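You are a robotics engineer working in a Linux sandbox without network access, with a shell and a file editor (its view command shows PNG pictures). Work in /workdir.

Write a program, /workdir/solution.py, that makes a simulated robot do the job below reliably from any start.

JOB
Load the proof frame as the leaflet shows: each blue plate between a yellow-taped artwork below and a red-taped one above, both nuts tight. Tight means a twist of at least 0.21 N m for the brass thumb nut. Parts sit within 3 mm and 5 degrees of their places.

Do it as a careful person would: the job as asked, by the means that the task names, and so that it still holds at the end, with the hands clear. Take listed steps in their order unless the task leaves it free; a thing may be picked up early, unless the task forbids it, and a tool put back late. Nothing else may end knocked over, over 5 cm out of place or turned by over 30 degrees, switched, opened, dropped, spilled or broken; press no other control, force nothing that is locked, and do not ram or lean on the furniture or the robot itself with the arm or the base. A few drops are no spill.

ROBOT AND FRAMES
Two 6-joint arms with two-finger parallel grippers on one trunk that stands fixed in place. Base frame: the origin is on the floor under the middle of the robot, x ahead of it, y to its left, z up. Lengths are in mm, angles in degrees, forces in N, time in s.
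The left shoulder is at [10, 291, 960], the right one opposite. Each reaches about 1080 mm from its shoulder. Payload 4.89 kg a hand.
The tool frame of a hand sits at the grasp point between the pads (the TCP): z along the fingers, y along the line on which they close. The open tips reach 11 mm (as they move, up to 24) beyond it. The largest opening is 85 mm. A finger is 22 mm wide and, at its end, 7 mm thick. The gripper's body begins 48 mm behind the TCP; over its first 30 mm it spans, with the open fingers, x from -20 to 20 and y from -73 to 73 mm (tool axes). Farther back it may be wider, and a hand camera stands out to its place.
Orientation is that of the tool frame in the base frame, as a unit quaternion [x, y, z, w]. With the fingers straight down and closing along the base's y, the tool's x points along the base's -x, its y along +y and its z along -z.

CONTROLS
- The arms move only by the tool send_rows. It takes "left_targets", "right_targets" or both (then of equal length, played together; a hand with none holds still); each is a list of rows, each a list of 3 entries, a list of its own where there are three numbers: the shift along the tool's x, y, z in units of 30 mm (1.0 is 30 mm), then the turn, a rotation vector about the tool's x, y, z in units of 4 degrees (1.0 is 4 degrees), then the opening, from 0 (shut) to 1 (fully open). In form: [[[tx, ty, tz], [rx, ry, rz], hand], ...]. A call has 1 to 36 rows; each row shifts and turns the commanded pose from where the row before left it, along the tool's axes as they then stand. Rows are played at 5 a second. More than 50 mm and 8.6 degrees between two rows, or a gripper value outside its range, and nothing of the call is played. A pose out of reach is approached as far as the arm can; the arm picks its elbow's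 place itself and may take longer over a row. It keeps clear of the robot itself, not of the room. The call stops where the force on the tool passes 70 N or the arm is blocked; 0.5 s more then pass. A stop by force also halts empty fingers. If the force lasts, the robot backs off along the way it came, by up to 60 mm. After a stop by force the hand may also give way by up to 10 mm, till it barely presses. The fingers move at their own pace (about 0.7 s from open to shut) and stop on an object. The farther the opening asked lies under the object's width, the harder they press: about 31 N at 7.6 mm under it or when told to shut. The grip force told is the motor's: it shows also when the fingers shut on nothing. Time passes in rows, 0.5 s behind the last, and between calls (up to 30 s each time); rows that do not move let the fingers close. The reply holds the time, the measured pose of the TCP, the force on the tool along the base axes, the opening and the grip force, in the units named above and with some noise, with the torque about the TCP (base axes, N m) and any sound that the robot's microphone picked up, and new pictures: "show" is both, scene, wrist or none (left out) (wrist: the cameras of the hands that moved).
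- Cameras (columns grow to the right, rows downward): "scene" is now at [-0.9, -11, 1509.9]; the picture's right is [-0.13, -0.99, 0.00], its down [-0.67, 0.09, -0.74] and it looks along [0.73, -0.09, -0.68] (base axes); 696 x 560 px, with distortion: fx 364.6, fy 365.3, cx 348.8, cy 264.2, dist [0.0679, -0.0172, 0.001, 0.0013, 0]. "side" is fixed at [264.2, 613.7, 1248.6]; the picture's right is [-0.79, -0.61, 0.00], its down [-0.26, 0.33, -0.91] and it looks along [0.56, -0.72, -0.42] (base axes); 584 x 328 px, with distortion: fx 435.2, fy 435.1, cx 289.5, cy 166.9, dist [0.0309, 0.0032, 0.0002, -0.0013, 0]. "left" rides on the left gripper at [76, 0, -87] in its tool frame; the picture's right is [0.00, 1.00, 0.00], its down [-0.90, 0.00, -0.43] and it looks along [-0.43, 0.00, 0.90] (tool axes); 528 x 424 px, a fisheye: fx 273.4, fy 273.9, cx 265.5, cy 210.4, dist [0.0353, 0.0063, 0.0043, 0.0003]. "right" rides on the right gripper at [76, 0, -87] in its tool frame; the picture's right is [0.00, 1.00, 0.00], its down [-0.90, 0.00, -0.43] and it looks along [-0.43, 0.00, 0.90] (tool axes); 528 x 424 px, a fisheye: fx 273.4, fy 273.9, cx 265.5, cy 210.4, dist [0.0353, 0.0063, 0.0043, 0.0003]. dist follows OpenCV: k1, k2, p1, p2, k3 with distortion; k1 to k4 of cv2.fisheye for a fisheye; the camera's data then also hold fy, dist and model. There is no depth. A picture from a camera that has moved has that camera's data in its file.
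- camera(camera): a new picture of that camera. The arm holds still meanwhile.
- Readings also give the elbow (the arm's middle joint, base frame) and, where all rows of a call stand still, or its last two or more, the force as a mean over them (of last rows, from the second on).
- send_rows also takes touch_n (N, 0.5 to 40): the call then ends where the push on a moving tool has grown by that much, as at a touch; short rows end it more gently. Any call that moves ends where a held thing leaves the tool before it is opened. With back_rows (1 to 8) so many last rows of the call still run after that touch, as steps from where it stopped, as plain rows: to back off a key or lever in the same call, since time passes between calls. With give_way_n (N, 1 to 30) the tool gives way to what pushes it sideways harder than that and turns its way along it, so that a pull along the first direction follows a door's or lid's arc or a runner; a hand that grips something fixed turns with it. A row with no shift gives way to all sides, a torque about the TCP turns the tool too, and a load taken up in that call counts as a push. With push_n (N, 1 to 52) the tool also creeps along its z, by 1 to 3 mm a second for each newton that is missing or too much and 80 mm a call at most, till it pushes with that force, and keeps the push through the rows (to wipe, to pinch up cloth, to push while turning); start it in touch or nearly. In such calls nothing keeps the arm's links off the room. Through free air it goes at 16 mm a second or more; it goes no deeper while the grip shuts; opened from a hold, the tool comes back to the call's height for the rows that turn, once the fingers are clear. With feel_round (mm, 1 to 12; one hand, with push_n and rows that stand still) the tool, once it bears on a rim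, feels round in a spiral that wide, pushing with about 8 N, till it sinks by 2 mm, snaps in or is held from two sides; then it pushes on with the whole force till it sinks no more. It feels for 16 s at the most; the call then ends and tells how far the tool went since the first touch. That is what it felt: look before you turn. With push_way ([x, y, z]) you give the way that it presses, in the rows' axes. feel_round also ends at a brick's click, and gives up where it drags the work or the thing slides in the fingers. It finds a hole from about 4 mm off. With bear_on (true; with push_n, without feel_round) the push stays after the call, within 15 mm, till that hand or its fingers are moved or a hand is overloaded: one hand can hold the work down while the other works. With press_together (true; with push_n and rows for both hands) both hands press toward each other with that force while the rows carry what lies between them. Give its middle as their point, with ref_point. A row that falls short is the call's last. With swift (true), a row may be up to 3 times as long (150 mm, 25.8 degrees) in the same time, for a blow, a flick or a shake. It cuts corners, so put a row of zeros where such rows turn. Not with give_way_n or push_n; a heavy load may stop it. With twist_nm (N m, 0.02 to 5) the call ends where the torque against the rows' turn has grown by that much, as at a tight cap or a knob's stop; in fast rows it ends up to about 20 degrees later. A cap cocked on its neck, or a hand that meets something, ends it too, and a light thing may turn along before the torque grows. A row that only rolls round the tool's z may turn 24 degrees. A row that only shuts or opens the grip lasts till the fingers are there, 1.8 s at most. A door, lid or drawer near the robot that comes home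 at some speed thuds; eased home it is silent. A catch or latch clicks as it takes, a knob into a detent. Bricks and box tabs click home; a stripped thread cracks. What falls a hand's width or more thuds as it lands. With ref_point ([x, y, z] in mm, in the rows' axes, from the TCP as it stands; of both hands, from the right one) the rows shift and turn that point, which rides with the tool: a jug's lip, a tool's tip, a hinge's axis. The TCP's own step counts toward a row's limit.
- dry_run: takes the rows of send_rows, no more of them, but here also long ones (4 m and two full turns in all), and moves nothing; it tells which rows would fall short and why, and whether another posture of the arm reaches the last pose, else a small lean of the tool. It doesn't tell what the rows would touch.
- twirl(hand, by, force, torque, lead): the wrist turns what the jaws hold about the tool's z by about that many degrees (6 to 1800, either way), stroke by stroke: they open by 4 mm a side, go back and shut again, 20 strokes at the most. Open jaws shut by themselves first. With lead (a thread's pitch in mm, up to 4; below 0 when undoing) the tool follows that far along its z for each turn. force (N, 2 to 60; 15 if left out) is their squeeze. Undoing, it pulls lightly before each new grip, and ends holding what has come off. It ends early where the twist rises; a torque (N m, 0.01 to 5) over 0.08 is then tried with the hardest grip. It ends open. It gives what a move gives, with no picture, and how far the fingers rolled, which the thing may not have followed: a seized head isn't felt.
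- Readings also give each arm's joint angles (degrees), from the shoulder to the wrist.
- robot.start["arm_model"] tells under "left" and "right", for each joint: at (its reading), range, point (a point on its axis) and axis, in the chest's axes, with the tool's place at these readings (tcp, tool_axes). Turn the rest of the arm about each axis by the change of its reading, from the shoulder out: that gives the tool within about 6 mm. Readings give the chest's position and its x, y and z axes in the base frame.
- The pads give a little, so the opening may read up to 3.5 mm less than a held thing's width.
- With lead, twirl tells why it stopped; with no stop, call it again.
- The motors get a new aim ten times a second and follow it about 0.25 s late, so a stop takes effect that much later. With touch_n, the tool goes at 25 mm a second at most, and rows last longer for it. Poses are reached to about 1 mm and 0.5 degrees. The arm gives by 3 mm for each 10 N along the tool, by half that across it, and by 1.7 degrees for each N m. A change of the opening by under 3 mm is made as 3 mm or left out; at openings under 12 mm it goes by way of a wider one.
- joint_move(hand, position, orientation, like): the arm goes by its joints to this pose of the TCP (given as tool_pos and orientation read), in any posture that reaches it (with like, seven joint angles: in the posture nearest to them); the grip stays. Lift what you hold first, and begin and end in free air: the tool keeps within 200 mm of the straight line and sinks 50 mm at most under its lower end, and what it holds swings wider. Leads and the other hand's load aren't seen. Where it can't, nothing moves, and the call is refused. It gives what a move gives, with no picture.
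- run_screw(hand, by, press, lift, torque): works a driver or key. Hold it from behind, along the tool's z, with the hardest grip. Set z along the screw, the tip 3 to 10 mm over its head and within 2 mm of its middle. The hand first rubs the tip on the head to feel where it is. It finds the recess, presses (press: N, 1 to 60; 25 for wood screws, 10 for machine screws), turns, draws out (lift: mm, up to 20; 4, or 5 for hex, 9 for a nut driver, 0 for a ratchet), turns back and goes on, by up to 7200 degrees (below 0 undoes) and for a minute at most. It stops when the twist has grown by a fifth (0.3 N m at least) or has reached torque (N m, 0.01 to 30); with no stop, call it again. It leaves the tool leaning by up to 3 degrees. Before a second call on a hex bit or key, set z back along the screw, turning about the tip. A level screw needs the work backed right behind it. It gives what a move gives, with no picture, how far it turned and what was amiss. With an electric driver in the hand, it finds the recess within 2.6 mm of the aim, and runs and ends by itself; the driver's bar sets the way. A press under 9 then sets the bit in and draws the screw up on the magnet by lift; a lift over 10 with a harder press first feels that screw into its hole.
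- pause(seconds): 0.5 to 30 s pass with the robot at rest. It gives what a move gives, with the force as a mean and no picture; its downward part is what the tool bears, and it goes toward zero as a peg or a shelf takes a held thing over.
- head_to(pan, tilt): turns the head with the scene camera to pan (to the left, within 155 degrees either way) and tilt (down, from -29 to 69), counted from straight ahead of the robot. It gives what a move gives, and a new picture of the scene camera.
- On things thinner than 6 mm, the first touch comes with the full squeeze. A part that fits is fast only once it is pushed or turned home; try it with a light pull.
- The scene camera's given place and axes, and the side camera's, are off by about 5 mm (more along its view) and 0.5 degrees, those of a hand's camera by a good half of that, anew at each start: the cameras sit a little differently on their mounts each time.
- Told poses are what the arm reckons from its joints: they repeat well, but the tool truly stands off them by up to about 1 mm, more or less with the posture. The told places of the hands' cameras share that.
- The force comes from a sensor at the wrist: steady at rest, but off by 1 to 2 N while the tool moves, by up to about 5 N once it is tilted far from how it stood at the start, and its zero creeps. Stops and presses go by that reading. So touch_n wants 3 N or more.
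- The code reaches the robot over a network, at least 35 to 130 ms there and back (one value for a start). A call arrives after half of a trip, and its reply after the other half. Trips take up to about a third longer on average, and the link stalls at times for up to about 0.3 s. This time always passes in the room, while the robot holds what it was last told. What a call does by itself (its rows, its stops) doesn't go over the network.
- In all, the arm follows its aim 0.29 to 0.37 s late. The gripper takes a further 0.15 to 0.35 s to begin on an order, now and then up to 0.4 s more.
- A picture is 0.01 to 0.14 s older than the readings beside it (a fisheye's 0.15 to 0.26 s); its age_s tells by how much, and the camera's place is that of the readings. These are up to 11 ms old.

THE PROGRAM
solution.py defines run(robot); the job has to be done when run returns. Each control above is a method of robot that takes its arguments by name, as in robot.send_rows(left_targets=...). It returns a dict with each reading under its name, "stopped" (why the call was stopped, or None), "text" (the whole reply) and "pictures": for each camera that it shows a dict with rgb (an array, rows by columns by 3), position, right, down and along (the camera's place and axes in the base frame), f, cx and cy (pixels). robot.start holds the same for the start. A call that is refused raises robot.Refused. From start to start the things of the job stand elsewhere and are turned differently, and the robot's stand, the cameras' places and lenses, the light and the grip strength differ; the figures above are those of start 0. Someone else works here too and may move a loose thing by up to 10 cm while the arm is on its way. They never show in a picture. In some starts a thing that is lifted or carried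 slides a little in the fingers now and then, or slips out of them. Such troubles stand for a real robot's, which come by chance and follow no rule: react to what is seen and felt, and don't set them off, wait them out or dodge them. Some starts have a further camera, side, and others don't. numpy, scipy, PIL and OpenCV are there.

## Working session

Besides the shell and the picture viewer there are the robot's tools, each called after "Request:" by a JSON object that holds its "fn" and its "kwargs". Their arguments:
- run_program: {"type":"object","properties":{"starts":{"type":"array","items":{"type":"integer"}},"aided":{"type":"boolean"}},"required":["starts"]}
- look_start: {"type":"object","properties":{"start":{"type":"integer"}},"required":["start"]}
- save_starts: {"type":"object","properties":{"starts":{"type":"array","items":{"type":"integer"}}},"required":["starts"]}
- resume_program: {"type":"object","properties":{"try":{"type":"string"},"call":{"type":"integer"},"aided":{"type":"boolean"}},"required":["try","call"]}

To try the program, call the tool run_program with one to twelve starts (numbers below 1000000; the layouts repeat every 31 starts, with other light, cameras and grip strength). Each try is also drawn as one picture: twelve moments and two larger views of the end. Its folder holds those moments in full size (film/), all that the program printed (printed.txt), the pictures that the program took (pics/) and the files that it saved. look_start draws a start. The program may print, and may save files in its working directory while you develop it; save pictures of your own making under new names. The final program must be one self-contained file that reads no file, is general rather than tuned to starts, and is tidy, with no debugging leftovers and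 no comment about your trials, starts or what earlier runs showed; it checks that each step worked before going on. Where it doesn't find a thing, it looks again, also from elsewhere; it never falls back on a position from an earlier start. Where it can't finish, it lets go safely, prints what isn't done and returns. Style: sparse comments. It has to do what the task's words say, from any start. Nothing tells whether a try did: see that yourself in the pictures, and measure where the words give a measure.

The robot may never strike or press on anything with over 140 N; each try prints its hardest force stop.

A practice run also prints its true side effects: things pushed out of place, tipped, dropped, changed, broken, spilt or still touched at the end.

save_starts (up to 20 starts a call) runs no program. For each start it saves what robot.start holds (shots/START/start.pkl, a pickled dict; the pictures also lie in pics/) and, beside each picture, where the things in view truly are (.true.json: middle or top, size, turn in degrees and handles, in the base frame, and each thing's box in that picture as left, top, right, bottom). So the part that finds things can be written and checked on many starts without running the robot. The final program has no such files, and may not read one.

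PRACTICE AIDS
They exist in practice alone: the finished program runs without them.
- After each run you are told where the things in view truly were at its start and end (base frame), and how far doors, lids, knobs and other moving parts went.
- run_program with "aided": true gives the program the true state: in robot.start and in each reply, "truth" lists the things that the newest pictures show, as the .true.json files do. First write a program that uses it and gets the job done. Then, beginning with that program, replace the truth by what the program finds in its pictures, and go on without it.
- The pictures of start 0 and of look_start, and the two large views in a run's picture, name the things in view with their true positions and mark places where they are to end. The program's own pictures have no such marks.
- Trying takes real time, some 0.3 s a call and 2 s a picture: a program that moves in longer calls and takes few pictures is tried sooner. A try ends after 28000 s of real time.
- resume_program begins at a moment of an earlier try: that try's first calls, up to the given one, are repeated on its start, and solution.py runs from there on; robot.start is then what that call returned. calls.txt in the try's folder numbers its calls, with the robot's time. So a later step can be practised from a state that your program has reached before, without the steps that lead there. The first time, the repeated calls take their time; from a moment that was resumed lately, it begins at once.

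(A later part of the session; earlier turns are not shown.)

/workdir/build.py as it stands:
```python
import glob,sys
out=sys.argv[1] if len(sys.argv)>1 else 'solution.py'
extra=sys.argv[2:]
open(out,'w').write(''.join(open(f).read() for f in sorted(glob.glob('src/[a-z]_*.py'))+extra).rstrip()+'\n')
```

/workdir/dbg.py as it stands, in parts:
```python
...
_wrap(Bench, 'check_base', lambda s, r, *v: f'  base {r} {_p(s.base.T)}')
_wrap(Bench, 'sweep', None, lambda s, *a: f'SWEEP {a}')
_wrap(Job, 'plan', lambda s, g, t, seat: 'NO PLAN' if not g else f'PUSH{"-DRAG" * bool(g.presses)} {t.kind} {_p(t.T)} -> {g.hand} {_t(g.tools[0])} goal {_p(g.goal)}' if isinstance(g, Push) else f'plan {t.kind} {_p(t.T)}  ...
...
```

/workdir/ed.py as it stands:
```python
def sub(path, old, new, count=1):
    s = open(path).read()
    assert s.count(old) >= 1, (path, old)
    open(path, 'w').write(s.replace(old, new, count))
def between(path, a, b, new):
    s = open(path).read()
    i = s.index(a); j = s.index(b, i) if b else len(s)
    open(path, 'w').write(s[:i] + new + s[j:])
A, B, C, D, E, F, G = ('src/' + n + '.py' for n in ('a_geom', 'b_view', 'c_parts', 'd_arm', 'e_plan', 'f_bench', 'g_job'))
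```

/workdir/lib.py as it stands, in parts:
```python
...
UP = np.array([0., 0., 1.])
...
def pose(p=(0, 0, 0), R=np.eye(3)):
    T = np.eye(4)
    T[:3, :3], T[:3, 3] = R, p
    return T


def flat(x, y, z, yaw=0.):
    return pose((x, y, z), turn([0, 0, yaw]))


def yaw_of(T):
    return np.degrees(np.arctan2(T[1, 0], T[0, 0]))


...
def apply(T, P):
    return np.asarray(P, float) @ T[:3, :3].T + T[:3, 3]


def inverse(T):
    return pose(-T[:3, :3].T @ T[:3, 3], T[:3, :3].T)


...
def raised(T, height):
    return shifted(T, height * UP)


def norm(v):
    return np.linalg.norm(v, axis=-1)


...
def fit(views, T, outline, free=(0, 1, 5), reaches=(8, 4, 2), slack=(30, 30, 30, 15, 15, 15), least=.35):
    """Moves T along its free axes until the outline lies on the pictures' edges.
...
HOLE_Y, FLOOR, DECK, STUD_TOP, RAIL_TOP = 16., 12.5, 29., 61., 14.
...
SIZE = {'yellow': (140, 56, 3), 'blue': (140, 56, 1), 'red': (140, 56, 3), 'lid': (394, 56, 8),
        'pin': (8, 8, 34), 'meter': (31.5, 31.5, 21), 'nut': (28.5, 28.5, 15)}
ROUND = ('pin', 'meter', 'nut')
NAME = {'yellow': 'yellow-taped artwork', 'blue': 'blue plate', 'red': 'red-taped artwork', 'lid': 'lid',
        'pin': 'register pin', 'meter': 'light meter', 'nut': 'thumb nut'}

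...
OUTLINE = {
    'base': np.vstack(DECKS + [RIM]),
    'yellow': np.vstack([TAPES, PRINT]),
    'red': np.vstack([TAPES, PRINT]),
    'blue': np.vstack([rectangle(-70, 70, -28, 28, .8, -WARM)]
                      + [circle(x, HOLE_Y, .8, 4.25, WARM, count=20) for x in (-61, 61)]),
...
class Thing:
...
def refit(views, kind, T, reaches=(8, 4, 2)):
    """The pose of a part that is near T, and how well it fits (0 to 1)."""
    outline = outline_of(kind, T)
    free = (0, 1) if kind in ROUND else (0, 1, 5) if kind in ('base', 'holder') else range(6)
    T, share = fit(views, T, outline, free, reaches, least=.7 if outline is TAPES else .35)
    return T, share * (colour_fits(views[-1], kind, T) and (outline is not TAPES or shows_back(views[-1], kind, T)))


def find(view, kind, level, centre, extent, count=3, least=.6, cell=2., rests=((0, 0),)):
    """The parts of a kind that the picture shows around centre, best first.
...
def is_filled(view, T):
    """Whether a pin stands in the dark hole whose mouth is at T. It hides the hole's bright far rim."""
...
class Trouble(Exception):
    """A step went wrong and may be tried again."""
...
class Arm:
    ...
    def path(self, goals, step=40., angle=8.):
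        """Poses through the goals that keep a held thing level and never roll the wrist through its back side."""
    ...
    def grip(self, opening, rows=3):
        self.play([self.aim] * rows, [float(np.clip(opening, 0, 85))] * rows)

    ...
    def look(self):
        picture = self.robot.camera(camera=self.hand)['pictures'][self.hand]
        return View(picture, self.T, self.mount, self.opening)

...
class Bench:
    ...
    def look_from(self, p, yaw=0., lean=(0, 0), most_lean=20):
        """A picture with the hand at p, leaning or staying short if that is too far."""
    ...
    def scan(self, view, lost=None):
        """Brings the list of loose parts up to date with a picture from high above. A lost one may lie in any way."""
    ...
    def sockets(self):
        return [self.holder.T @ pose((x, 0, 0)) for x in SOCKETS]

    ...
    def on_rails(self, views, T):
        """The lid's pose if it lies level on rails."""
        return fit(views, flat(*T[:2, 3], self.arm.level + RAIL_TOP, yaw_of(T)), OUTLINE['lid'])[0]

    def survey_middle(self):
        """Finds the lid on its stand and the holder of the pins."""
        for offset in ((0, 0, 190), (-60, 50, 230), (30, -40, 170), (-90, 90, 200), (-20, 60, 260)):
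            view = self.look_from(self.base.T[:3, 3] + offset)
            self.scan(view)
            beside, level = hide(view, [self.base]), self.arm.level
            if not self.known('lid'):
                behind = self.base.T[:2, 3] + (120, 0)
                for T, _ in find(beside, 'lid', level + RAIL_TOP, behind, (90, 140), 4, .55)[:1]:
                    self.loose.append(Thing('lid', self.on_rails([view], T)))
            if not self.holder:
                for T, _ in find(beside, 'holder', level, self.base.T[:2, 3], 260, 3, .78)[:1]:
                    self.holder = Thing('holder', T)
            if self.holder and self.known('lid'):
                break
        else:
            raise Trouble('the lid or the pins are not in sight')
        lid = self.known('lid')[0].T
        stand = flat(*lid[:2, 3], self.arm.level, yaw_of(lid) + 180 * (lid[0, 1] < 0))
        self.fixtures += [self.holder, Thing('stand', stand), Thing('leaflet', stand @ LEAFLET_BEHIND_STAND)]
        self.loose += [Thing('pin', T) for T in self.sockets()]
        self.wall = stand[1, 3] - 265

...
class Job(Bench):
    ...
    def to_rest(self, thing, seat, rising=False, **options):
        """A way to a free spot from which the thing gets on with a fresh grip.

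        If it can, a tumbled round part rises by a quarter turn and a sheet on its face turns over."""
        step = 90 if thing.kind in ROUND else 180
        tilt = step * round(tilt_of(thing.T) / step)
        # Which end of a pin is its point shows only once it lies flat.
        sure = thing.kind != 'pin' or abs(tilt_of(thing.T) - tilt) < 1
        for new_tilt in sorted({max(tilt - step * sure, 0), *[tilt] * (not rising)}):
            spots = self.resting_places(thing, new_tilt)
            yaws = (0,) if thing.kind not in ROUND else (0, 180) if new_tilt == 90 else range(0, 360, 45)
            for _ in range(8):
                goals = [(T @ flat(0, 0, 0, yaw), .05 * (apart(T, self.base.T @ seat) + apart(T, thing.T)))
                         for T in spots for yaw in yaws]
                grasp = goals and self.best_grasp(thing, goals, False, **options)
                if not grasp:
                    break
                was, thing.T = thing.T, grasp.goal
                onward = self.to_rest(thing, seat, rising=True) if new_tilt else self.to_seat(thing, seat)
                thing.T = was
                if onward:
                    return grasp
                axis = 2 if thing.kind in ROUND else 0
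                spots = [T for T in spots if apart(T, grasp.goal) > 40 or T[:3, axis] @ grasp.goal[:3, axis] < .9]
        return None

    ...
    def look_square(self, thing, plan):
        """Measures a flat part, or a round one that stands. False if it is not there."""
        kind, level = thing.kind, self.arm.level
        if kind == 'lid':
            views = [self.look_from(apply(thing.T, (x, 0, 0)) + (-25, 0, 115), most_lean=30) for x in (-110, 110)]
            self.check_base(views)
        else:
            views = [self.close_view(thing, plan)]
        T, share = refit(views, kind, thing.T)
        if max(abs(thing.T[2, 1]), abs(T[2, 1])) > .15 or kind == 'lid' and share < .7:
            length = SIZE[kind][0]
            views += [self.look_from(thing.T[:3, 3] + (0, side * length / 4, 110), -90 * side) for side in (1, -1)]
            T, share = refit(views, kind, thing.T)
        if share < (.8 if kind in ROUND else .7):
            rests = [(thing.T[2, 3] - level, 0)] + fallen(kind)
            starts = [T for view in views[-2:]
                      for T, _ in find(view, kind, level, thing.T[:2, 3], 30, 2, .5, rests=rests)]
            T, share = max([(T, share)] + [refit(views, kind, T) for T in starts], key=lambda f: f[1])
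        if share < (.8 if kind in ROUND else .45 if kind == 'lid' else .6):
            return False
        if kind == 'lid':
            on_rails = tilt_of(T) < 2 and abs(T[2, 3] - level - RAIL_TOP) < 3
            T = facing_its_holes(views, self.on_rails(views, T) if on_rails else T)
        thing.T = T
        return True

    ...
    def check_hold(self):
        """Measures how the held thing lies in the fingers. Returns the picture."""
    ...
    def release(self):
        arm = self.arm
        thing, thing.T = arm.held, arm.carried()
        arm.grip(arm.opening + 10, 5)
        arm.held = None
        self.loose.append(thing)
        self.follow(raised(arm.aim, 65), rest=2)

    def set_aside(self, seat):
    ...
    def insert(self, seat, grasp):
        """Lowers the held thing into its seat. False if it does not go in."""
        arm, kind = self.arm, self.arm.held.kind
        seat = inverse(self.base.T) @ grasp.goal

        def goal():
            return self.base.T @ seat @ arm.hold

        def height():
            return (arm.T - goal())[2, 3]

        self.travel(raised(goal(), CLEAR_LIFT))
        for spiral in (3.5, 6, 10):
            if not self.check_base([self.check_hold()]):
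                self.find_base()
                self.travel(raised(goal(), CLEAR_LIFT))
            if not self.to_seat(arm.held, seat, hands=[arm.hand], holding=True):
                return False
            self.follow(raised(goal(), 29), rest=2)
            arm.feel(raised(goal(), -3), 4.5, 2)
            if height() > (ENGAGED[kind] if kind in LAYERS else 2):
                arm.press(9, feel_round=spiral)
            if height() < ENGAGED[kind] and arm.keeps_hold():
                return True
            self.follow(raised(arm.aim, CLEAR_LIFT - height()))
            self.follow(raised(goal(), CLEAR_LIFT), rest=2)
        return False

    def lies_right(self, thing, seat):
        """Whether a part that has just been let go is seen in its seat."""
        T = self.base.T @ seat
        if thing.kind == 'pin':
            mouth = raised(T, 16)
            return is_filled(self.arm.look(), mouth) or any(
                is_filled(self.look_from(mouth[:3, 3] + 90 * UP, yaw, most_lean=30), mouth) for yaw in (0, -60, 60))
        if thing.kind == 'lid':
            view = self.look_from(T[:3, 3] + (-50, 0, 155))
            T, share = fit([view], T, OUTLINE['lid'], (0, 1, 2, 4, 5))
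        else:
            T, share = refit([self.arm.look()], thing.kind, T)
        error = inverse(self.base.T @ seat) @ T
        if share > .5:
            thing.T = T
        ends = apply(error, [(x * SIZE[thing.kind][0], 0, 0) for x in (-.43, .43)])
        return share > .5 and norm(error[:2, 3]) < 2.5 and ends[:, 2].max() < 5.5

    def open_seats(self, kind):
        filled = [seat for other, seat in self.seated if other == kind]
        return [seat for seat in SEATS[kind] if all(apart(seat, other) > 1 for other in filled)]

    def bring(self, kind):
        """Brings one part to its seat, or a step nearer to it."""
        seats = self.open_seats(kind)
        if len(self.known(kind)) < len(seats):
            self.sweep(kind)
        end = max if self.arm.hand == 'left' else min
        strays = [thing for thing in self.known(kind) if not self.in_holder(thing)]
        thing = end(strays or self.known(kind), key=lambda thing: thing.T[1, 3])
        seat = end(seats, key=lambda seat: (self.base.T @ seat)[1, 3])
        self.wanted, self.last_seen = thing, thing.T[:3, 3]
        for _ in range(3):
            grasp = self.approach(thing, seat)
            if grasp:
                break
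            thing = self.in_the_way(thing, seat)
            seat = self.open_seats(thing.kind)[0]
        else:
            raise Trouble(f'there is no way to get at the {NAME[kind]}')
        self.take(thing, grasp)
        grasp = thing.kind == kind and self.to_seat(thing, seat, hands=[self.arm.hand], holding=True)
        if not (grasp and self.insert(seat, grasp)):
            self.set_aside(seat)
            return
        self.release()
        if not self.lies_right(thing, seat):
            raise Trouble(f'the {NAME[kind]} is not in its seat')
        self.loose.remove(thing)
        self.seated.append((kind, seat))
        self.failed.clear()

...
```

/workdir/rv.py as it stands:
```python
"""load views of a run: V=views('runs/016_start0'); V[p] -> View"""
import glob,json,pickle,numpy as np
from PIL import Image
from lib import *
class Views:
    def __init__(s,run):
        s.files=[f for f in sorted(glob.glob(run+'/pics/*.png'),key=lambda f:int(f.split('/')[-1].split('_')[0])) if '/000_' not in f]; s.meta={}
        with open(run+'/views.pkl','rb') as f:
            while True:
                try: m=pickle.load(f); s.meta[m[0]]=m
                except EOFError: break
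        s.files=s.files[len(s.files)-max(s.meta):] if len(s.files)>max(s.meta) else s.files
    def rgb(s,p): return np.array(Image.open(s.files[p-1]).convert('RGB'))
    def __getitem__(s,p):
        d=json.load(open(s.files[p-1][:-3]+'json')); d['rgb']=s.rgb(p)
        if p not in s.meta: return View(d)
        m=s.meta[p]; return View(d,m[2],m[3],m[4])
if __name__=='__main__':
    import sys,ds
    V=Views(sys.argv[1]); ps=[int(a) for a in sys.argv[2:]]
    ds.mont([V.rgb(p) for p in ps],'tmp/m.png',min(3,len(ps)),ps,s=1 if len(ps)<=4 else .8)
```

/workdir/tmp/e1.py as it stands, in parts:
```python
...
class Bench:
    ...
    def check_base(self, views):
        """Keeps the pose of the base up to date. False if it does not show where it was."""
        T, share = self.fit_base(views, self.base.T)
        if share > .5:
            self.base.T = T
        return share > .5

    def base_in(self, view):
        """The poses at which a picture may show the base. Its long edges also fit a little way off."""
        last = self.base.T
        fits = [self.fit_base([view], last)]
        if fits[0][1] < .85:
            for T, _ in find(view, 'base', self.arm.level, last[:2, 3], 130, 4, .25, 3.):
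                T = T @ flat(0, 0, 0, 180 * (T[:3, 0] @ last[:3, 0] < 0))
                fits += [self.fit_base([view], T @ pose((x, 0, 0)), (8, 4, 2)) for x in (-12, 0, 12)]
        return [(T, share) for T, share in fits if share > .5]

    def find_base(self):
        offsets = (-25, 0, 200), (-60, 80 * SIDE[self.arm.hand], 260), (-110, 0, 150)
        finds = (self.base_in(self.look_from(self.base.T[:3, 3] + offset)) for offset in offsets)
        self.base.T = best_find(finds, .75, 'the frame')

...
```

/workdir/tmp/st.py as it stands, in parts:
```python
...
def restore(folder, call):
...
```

```bash
cd /workdir && grep -h "find lid" runs/0[2356][2459]_*/log.txt | grep -E "^\[1[0-9] p" | sed -E "s/^[^']*'\[([^]]*)\] y([^ ]*) t([^ ]*) s([0-9.]*)'.*/\4/" | sort | head -12 | tr '\n' ' '; echo; grep -l -E "^\[1[0-9] p.*find lid \['[^']*s0\.[567]" runs/0[2356][2459]_*/log.txt; grep -n "known('lid')\|self.holder" src/*.py | cut -c1-150
```

```text
0.67 0.67 0.71 0.73 0.73 0.73 0.75 0.75 0.76 0.76 0.77 0.77 
runs/022_start3/log.txt
runs/022_start4/log.txt
runs/024_start8/log.txt
runs/034_start0/log.txt
runs/034_start13/log.txt
runs/034_start4/log.txt
runs/035_start38/log.txt
runs/055_start63/log.txt
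runs/059_start106/log.txt
runs/059_start108/log.txt
runs/059_start93/log.txt
runs/059_start97/log.txt
runs/062_start124/log.txt
runs/062_start137/log.txt
runs/062_start139/log.txt
src/f_bench.py:23:        self.base = self.holder = None
src/f_bench.py:195:        return [self.holder.T @ pose((x, 0, 0)) for x in SOCKETS]
src/f_bench.py:202:        T, share = refit([view], 'holder', self.holder.T)
src/f_bench.py:209:            pin.T = T @ inverse(self.holder.T) @ pin.T
src/f_bench.py:210:        self.holder.T = T
src/f_bench.py:235:            if not self.known('lid'):
src/f_bench.py:239:            if not self.holder:
src/f_bench.py:241:                    self.holder = Thing('holder', T)
src/f_bench.py:242:            if self.holder and self.known('lid'):
src/f_bench.py:246:        lid = self.known('lid')[0].T
src/f_bench.py:248:        self.fixtures += [self.holder, Thing('stand', stand), Thing('leaflet', stand @ LEAFLET_BEHIND_STAND)]
src/f_bench.py:275:            T = flat(self.holder.T[0, 3] - 80, self.holder.T[1, 3] + y, self.arm.level)
src/f_bench.py:298:        self.use(self.nearest_hand(self.holder.T[:3, 3]))
src/f_bench.py:299:        view = self.look_from(self.holder.T[:3, 3] + (10, 0, 130))
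src/g_job.py:90:            spots += [self.holder.T @ flat(x, 0, RAIL_TOP, yaw) for x in (-55, 0, 55) for yaw in (0, 180)]
src/g_job.py:159:        low = max(self.front + 22, self.holder.T[0, 3] - 60), self.wall - 150
src/g_job.py:160:        high = self.holder.T[0, 3] + 360, self.wall + 690
```

```bash
cd /workdir && cat >> tmp/e1.py <<'E'
between(F,'    def survey_middle(self','        stand = flat(','''    def survey_middle(self):
        """Finds the lid on its stand and the holder of the pins."""
        view = self.look_from(self.base.T[:3, 3] + (0, 0, 190))
        self.scan(view)
        lid = self.on_rails([view], self.find_near_base('lid', RAIL_TOP, (120, 0), (90, 140), .72))
        self.holder = Thing('holder', self.find_near_base('holder', 0, (0, 0), 260, .75))
''')
sub(F,"        self.loose += [Thing('pin', T) for T in self.sockets()]\n        self.wall","        self.loose += [Thing('lid', lid)] + [Thing('pin', T) for T in self.sockets()]\n        self.wall")
sub(G,'''            self.check_base(views)
        else:''','''            if not self.check_base(views):
                self.find_base()
        else:''')
sub(G,"> .15 or kind == 'lid' and share < .7:","> .15 or kind not in ROUND and share < .7:")
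sub(G,'''            if not self.check_base([self.check_hold()]):
                self.find_base()
''','''            # The lid hides the base, which was measured just before.
            if not self.check_base([self.check_hold()]) and kind != 'lid':
                self.find_base()
''')
between(G,'    def lies_right(self','    def open_seats(self','''    def shows_seated(self, view, thing, seat):
        """Whether a picture shows a part down in its seat."""
        kind, place = thing.kind, self.base.T @ seat
        if kind == 'pin':
            return is_filled(view, raised(place, 16))
        T, share = fit([view], place, OUTLINE['lid'], (0, 1, 2, 4, 5)) if kind == 'lid' else refit([view], kind, place)
        if share < .5:
            return False
        thing.T, error = T, inverse(place) @ T
        ends = apply(error, [(x * SIZE[kind][0], 0, 0) for x in (-.43, .43)])
        # The lid's dark ends hardly show against the base, but it only comes down with the studs in its holes.
        return norm(error[:2, 3]) < (9 if kind == 'lid' else 2.5) and ends[:, 2].max() < 5.5

    def lies_right(self, thing, seat):
        """Looks at a part that has just been let go, from several sides if need be."""
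        p = apply(self.base.T, seat[:3, 3])
        if thing.kind == 'lid':
            views = (self.look_from(p + offset) for offset in ((-50, 0, 155), (-80, 0, 140), (-20, 0, 170)))
        else:
            views = (self.look_from(p + 105 * UP, yaw, most_lean=30) for yaw in (0, -60, 60))
            views = itertools.chain([self.arm.look()], views)
        return any(self.shows_seated(view, thing, seat) for view in views)

''')
sub(G,'''            self.set_aside(seat)
            return
''','''            self.set_aside(seat)
            if grasp:
                self.find_base()
            return
''')
E
python tmp/e1.py && python build.py lib.py && awk 'length>120{print FILENAME": "FNR}' src/* ; cat > tmp/a8.py <<'E'
import sys; sys.path.insert(0,'.')
from rv import *
from tmp.st import restore
import re
np.set_printoptions(precision=1,suppress=True)
V=Views('runs/062_start127')
j=restore('062_start127',383)
B=j.base.T.copy()
j.loose=[t for t in j.loose if t.kind!='lid']
for p in (71,83,88,91,105,107,109,114,132,230,240,245):
    m=V.meta[p]; j.base.T=B; j.arm.T=m[2]; j.arm.held=m[5] and Thing(m[5],None); j.arm.hold=m[6]
    f=sorted(j.base_in(V[p]),key=lambda f:-f[1])
    print(p,m[5],m[2][:3,3],[f'{T[:2,3]} {yaw_of(T):.1f} {s:.2f}' for T,s in f[:5]])
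E
python tmp/a8.py
```

```text
71 lid [807.2 -79.4 939.6] ['[832.1 -79.9] -93.2 0.89']
83 lid [807.9 -79.5 939.2] ['[832.2 -79.8] -93.2 0.89']
88 None [ 886.7 -102.2  950.1] ['[843.5 -78.3] -96.4 0.83', '[843.5 -78.3] -96.4 0.79', '[843.5 -78.3] -96.4 0.78', '[844.6 -68.1] -96.4 0.72', '[ 840.4 -105.9] -96.4 0.65']
91 None [ 868.9 -114.7  950.2] ['[843.  -78.4] -96.4 0.88', '[843.  -78.4] -96.4 0.86', '[843.  -78.4] -96.4 0.85', '[845.6 -55.3] -96.4 0.78', '[844.7 -63.6] -96.4 0.78']
105 lid [807.4 -79.4 939.1] ['[843.1 -78.5] -96.4 0.84', '[843.1 -78.5] -96.4 0.76', '[842.6 -82.8] -96.4 0.75', '[846.6 -47.1] -96.4 0.59', '[849.9 -16.3] -96.4 0.50']
107 lid [816.2 -94.6 939.5] ['[843. -78.] -96.3 0.87', '[843. -78.] -96.3 0.81', '[843.  -78.2] -96.3 0.77', '[841.3 -93. ] -96.3 0.73', '[ 838.7 -117. ] -96.3 0.66']
109 lid [816.4 -93.2 940. ] ['[843.3 -78.6] -96.4 0.87', '[843.3 -78.6] -96.4 0.78', '[843.3 -78.8] -96.4 0.77', '[843.3 -78.7] -96.4 0.75', '[841.6 -93.9] -96.4 0.73']
114 lid [816.7 -94.  939.2] ['[843.5 -78.1] -96.4 0.87', '[843.5 -78. ] -96.4 0.77', '[843.4 -78.1] -96.4 0.77', '[841.7 -93.3] -96.4 0.72', '[844.6 -68.2] -96.4 0.71']
132 lid [816.5 -92.5 939. ] ['[843.3 -78.7] -96.3 0.85', '[843.3 -78.7] -96.3 0.80', '[842.9 -82.6] -96.3 0.78', '[841.6 -94.2] -96.3 0.72', '[ 838.9 -118.8] -96.3 0.64']
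230 None [668.6 345.8 868.1] []
240 None [669.  125.8 867.8] ['[792.5 -47.6] -110.2 0.91', '[793.4 -45.1] -110.2 0.83', '[793.6 -44.6] -110.2 0.82', '[797.4 -34.5] -110.2 0.78', '[784.2 -70. ] -110.2 0.75']
245 lid [753.  -81.4 939.6] ['[791.7 -47.4] -110.1 0.95', '[791.6 -47.6] -110.1 0.85', '[787.9 -57.6] -110.1 0.75', '[788.  -57.4] -110.1 0.72', '[796.7 -33.8] -110.1 0.70']
```

```bash
cd /workdir && cat > tmp/e2.py <<'E'
import sys; sys.path.insert(0,'.')
from ed import *
sub(F,'''        if fits[0][1] < .85:
            for T, _ in find(view, 'base', self.arm.level, last[:2, 3], 130, 4, .25, 3.):
                T = T @ flat(0, 0, 0, 180 * (T[:3, 0] @ last[:3, 0] < 0))
                fits += [self.fit_base([view], T @ pose((x, 0, 0)), (8, 4, 2)) for x in (-12, 0, 12)]
''','''        for T, _ in find(view, 'base', self.arm.level, last[:2, 3], 130, 4, .25, 3.):
            T = T @ flat(0, 0, 0, 180 * (T[:3, 0] @ last[:3, 0] < 0))
            fits += [self.fit_base([view], T @ pose((x, 0, 0)), (8, 4, 2)) for x in (-12, 0, 12)]
''')
sub(G,'''        if not (grasp and self.insert(seat, grasp)):
            self.set_aside(seat)
            if grasp:
                self.find_base()
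            return
''','''        if not grasp:
            self.set_aside(seat)
            return
        if not self.insert(seat, grasp):
            raise Trouble(f'the {NAME[kind]} does not go into its seat')
''')
sub(G,'''                arm.grip(arm.opening + 10, 5)
        self.scan(self.look_from(np.r_''','''                arm.grip(arm.opening + 10, 5)
        self.find_base()
        self.scan(self.look_from(np.r_''')
sub(C,"        'pin': 'register pin', 'meter': 'light meter', 'nut': 'thumb nut'}","        'pin': 'register pin', 'meter': 'light meter', 'nut': 'thumb nut', 'holder': 'holder of the pins'}")
E
python tmp/e2.py && sed -i "s/^_wrap(Bench, 'sweep'/_wrap(Bench, 'find_base', lambda s, r: f'  find_base {_p(s.base.T)}')\n_wrap(Bench, 'sweep'/" dbg.py && python build.py lib.py && python build.py solution.py dbg.py && cp -r src old/src_v8 && cat res.py tmp/go_stage.py; grep -n "lid" runs/062_start127/log.txt | grep -E "== bring" | head -12 | cut -c1-60
```

```text
"""python res.py runs/X call [script.py]: builds a solution that goes on from a saved state; script defines go(job)"""
import sys, subprocess
body = open(sys.argv[3]).read() if len(sys.argv) > 3 else 'def go(job):\n    job.load()\n'
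open('tmp/res_tail.py', 'w').write('\n' + body + f"""
def _run(robot):
    job = _restore(robot, {sys.argv[1]!r}, {int(sys.argv[2])})
    try: go(job)
    except Trouble as t: print('Stopped', t)
    job.clear(); print(job.left_to_do())
""")
subprocess.run([sys.executable, 'build.py', 'solution.py', 'dbg.py', 'tmp/res_tail.py'])
def go(job):
    job.stage = next(kind for kind in SEATS if job.open_seats(kind))
    job.last_seen = job.arm.T[:3, 3]
    for _ in range(7):
        if job.open_seats(job.stage):
            job.attempt(job.bring, job.stage)
175:[290 p66 583s] == bring lid
189:[319 p73 655s] == bring lid
223:[383 p88 810s] == bring lid
232:[393 p91 838s] == bring lid
241:[403 p94 868s] == bring lid
250:[413 p97 896s] == bring lid
258:[428 p100 936s] == bring lid
281:[482 p109 1067s] == bring lid
302:[536 p118 1191s] == bring lid
323:[590 p127 1315s] == bring lid
350:[644 p137 1429s] == bring lid
358:[660 p140 1472s] == bring lid
```

```bash
cd /workdir && python res.py runs/062_start127 383 tmp/go_stage.py
```

```text
(no output)
```

Request:
{"fn": "resume_program", "kwargs": {"try": "062_start127", "call": 383}}

```text
start 127: the program ran to its end; ended at 914 s after 45 calls; force stops 0; side effects: none; picture: runs/063_start127/film.png
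truly, at the start (base frame, mm): proof frame base middle [833.0, -79.0, 771.0], turned -93.0 degrees; yellow-taped lower artwork middle [695.0, 176.0, 753.0], turned -86.0 degrees; red-taped upper artwork middle [1019.0, 221.0, 741.0], turned -125.0 degrees; small blue test plate middle [805.0, 247.0, 754.0], turned -89.0 degrees; register pin middle [700.0, 77.0, 757.0], turned -90.0 degrees; register pin middle [700.0, 32.0, 757.0], turned -90.0 degrees; yellow-taped lower artwork middle [933.0, -449.0, 755.0], turned -81.0 degrees; red-taped upper artwork middle [824.0, -378.0, 753.0], turned -87.0 degrees; small blue test plate middle [666.0, -448.0, 754.0], turned -91.0 degrees; register pin middle [700.0, -13.0, 757.0], turned -90.0 degrees; register pin middle [700.0, -58.0, 757.0], turned -90.0 degrees; orange light meter middle [660.0, -17.0, 750.0], turned 157.0 degrees; clear pressure lid middle [940.0, -100.0, 758.0], turned -90.0 degrees; brass thumb nut middle [655.0, -86.0, 747.0], turned -79.0 degrees; brass thumb nut middle [673.0, -284.0, 747.0], turned 84.0 degrees
truly, at the end (base frame, mm): proof frame base middle [842.0, -78.0, 771.0], turned -97.0 degrees; yellow-taped lower artwork middle [853.0, 17.0, 770.0], turned -97.0 degrees; red-taped upper artwork middle [853.0, 17.0, 774.0], turned -97.0 degrees; small blue test plate middle [853.0, 16.0, 772.0], turned -97.0 degrees; register pin middle [876.0, 75.0, 770.0], turned -172.0 degrees; register pin middle [862.0, -46.0, 770.0], turned -52.0 degrees; yellow-taped lower artwork middle [831.0, -173.0, 770.0], turned -97.0 degrees; red-taped upper artwork middle [831.0, -172.0, 774.0], turned -97.0 degrees; small blue test plate middle [831.0, -173.0, 772.0], turned -97.0 degrees; register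 pin middle [854.0, -114.0, 770.0], turned -142.0 degrees; register pin middle [840.0, -235.0, 770.0], turned 172.0 degrees; orange light meter middle [842.0, -78.0, 763.0], turned -120.0 degrees; clear pressure lid middle [842.0, -77.0, 780.0], turned -96.0 degrees; brass thumb nut middle [655.0, -86.0, 747.0], turned -79.0 degrees; brass thumb nut middle [673.0, -284.0, 747.0], turned 84.0 degrees
['2 x thumb nut', 'tightening 2 x thumb nut']
```

```bash
cd /workdir && python build.py solution.py dbg.py
```

```text
(no output)
```

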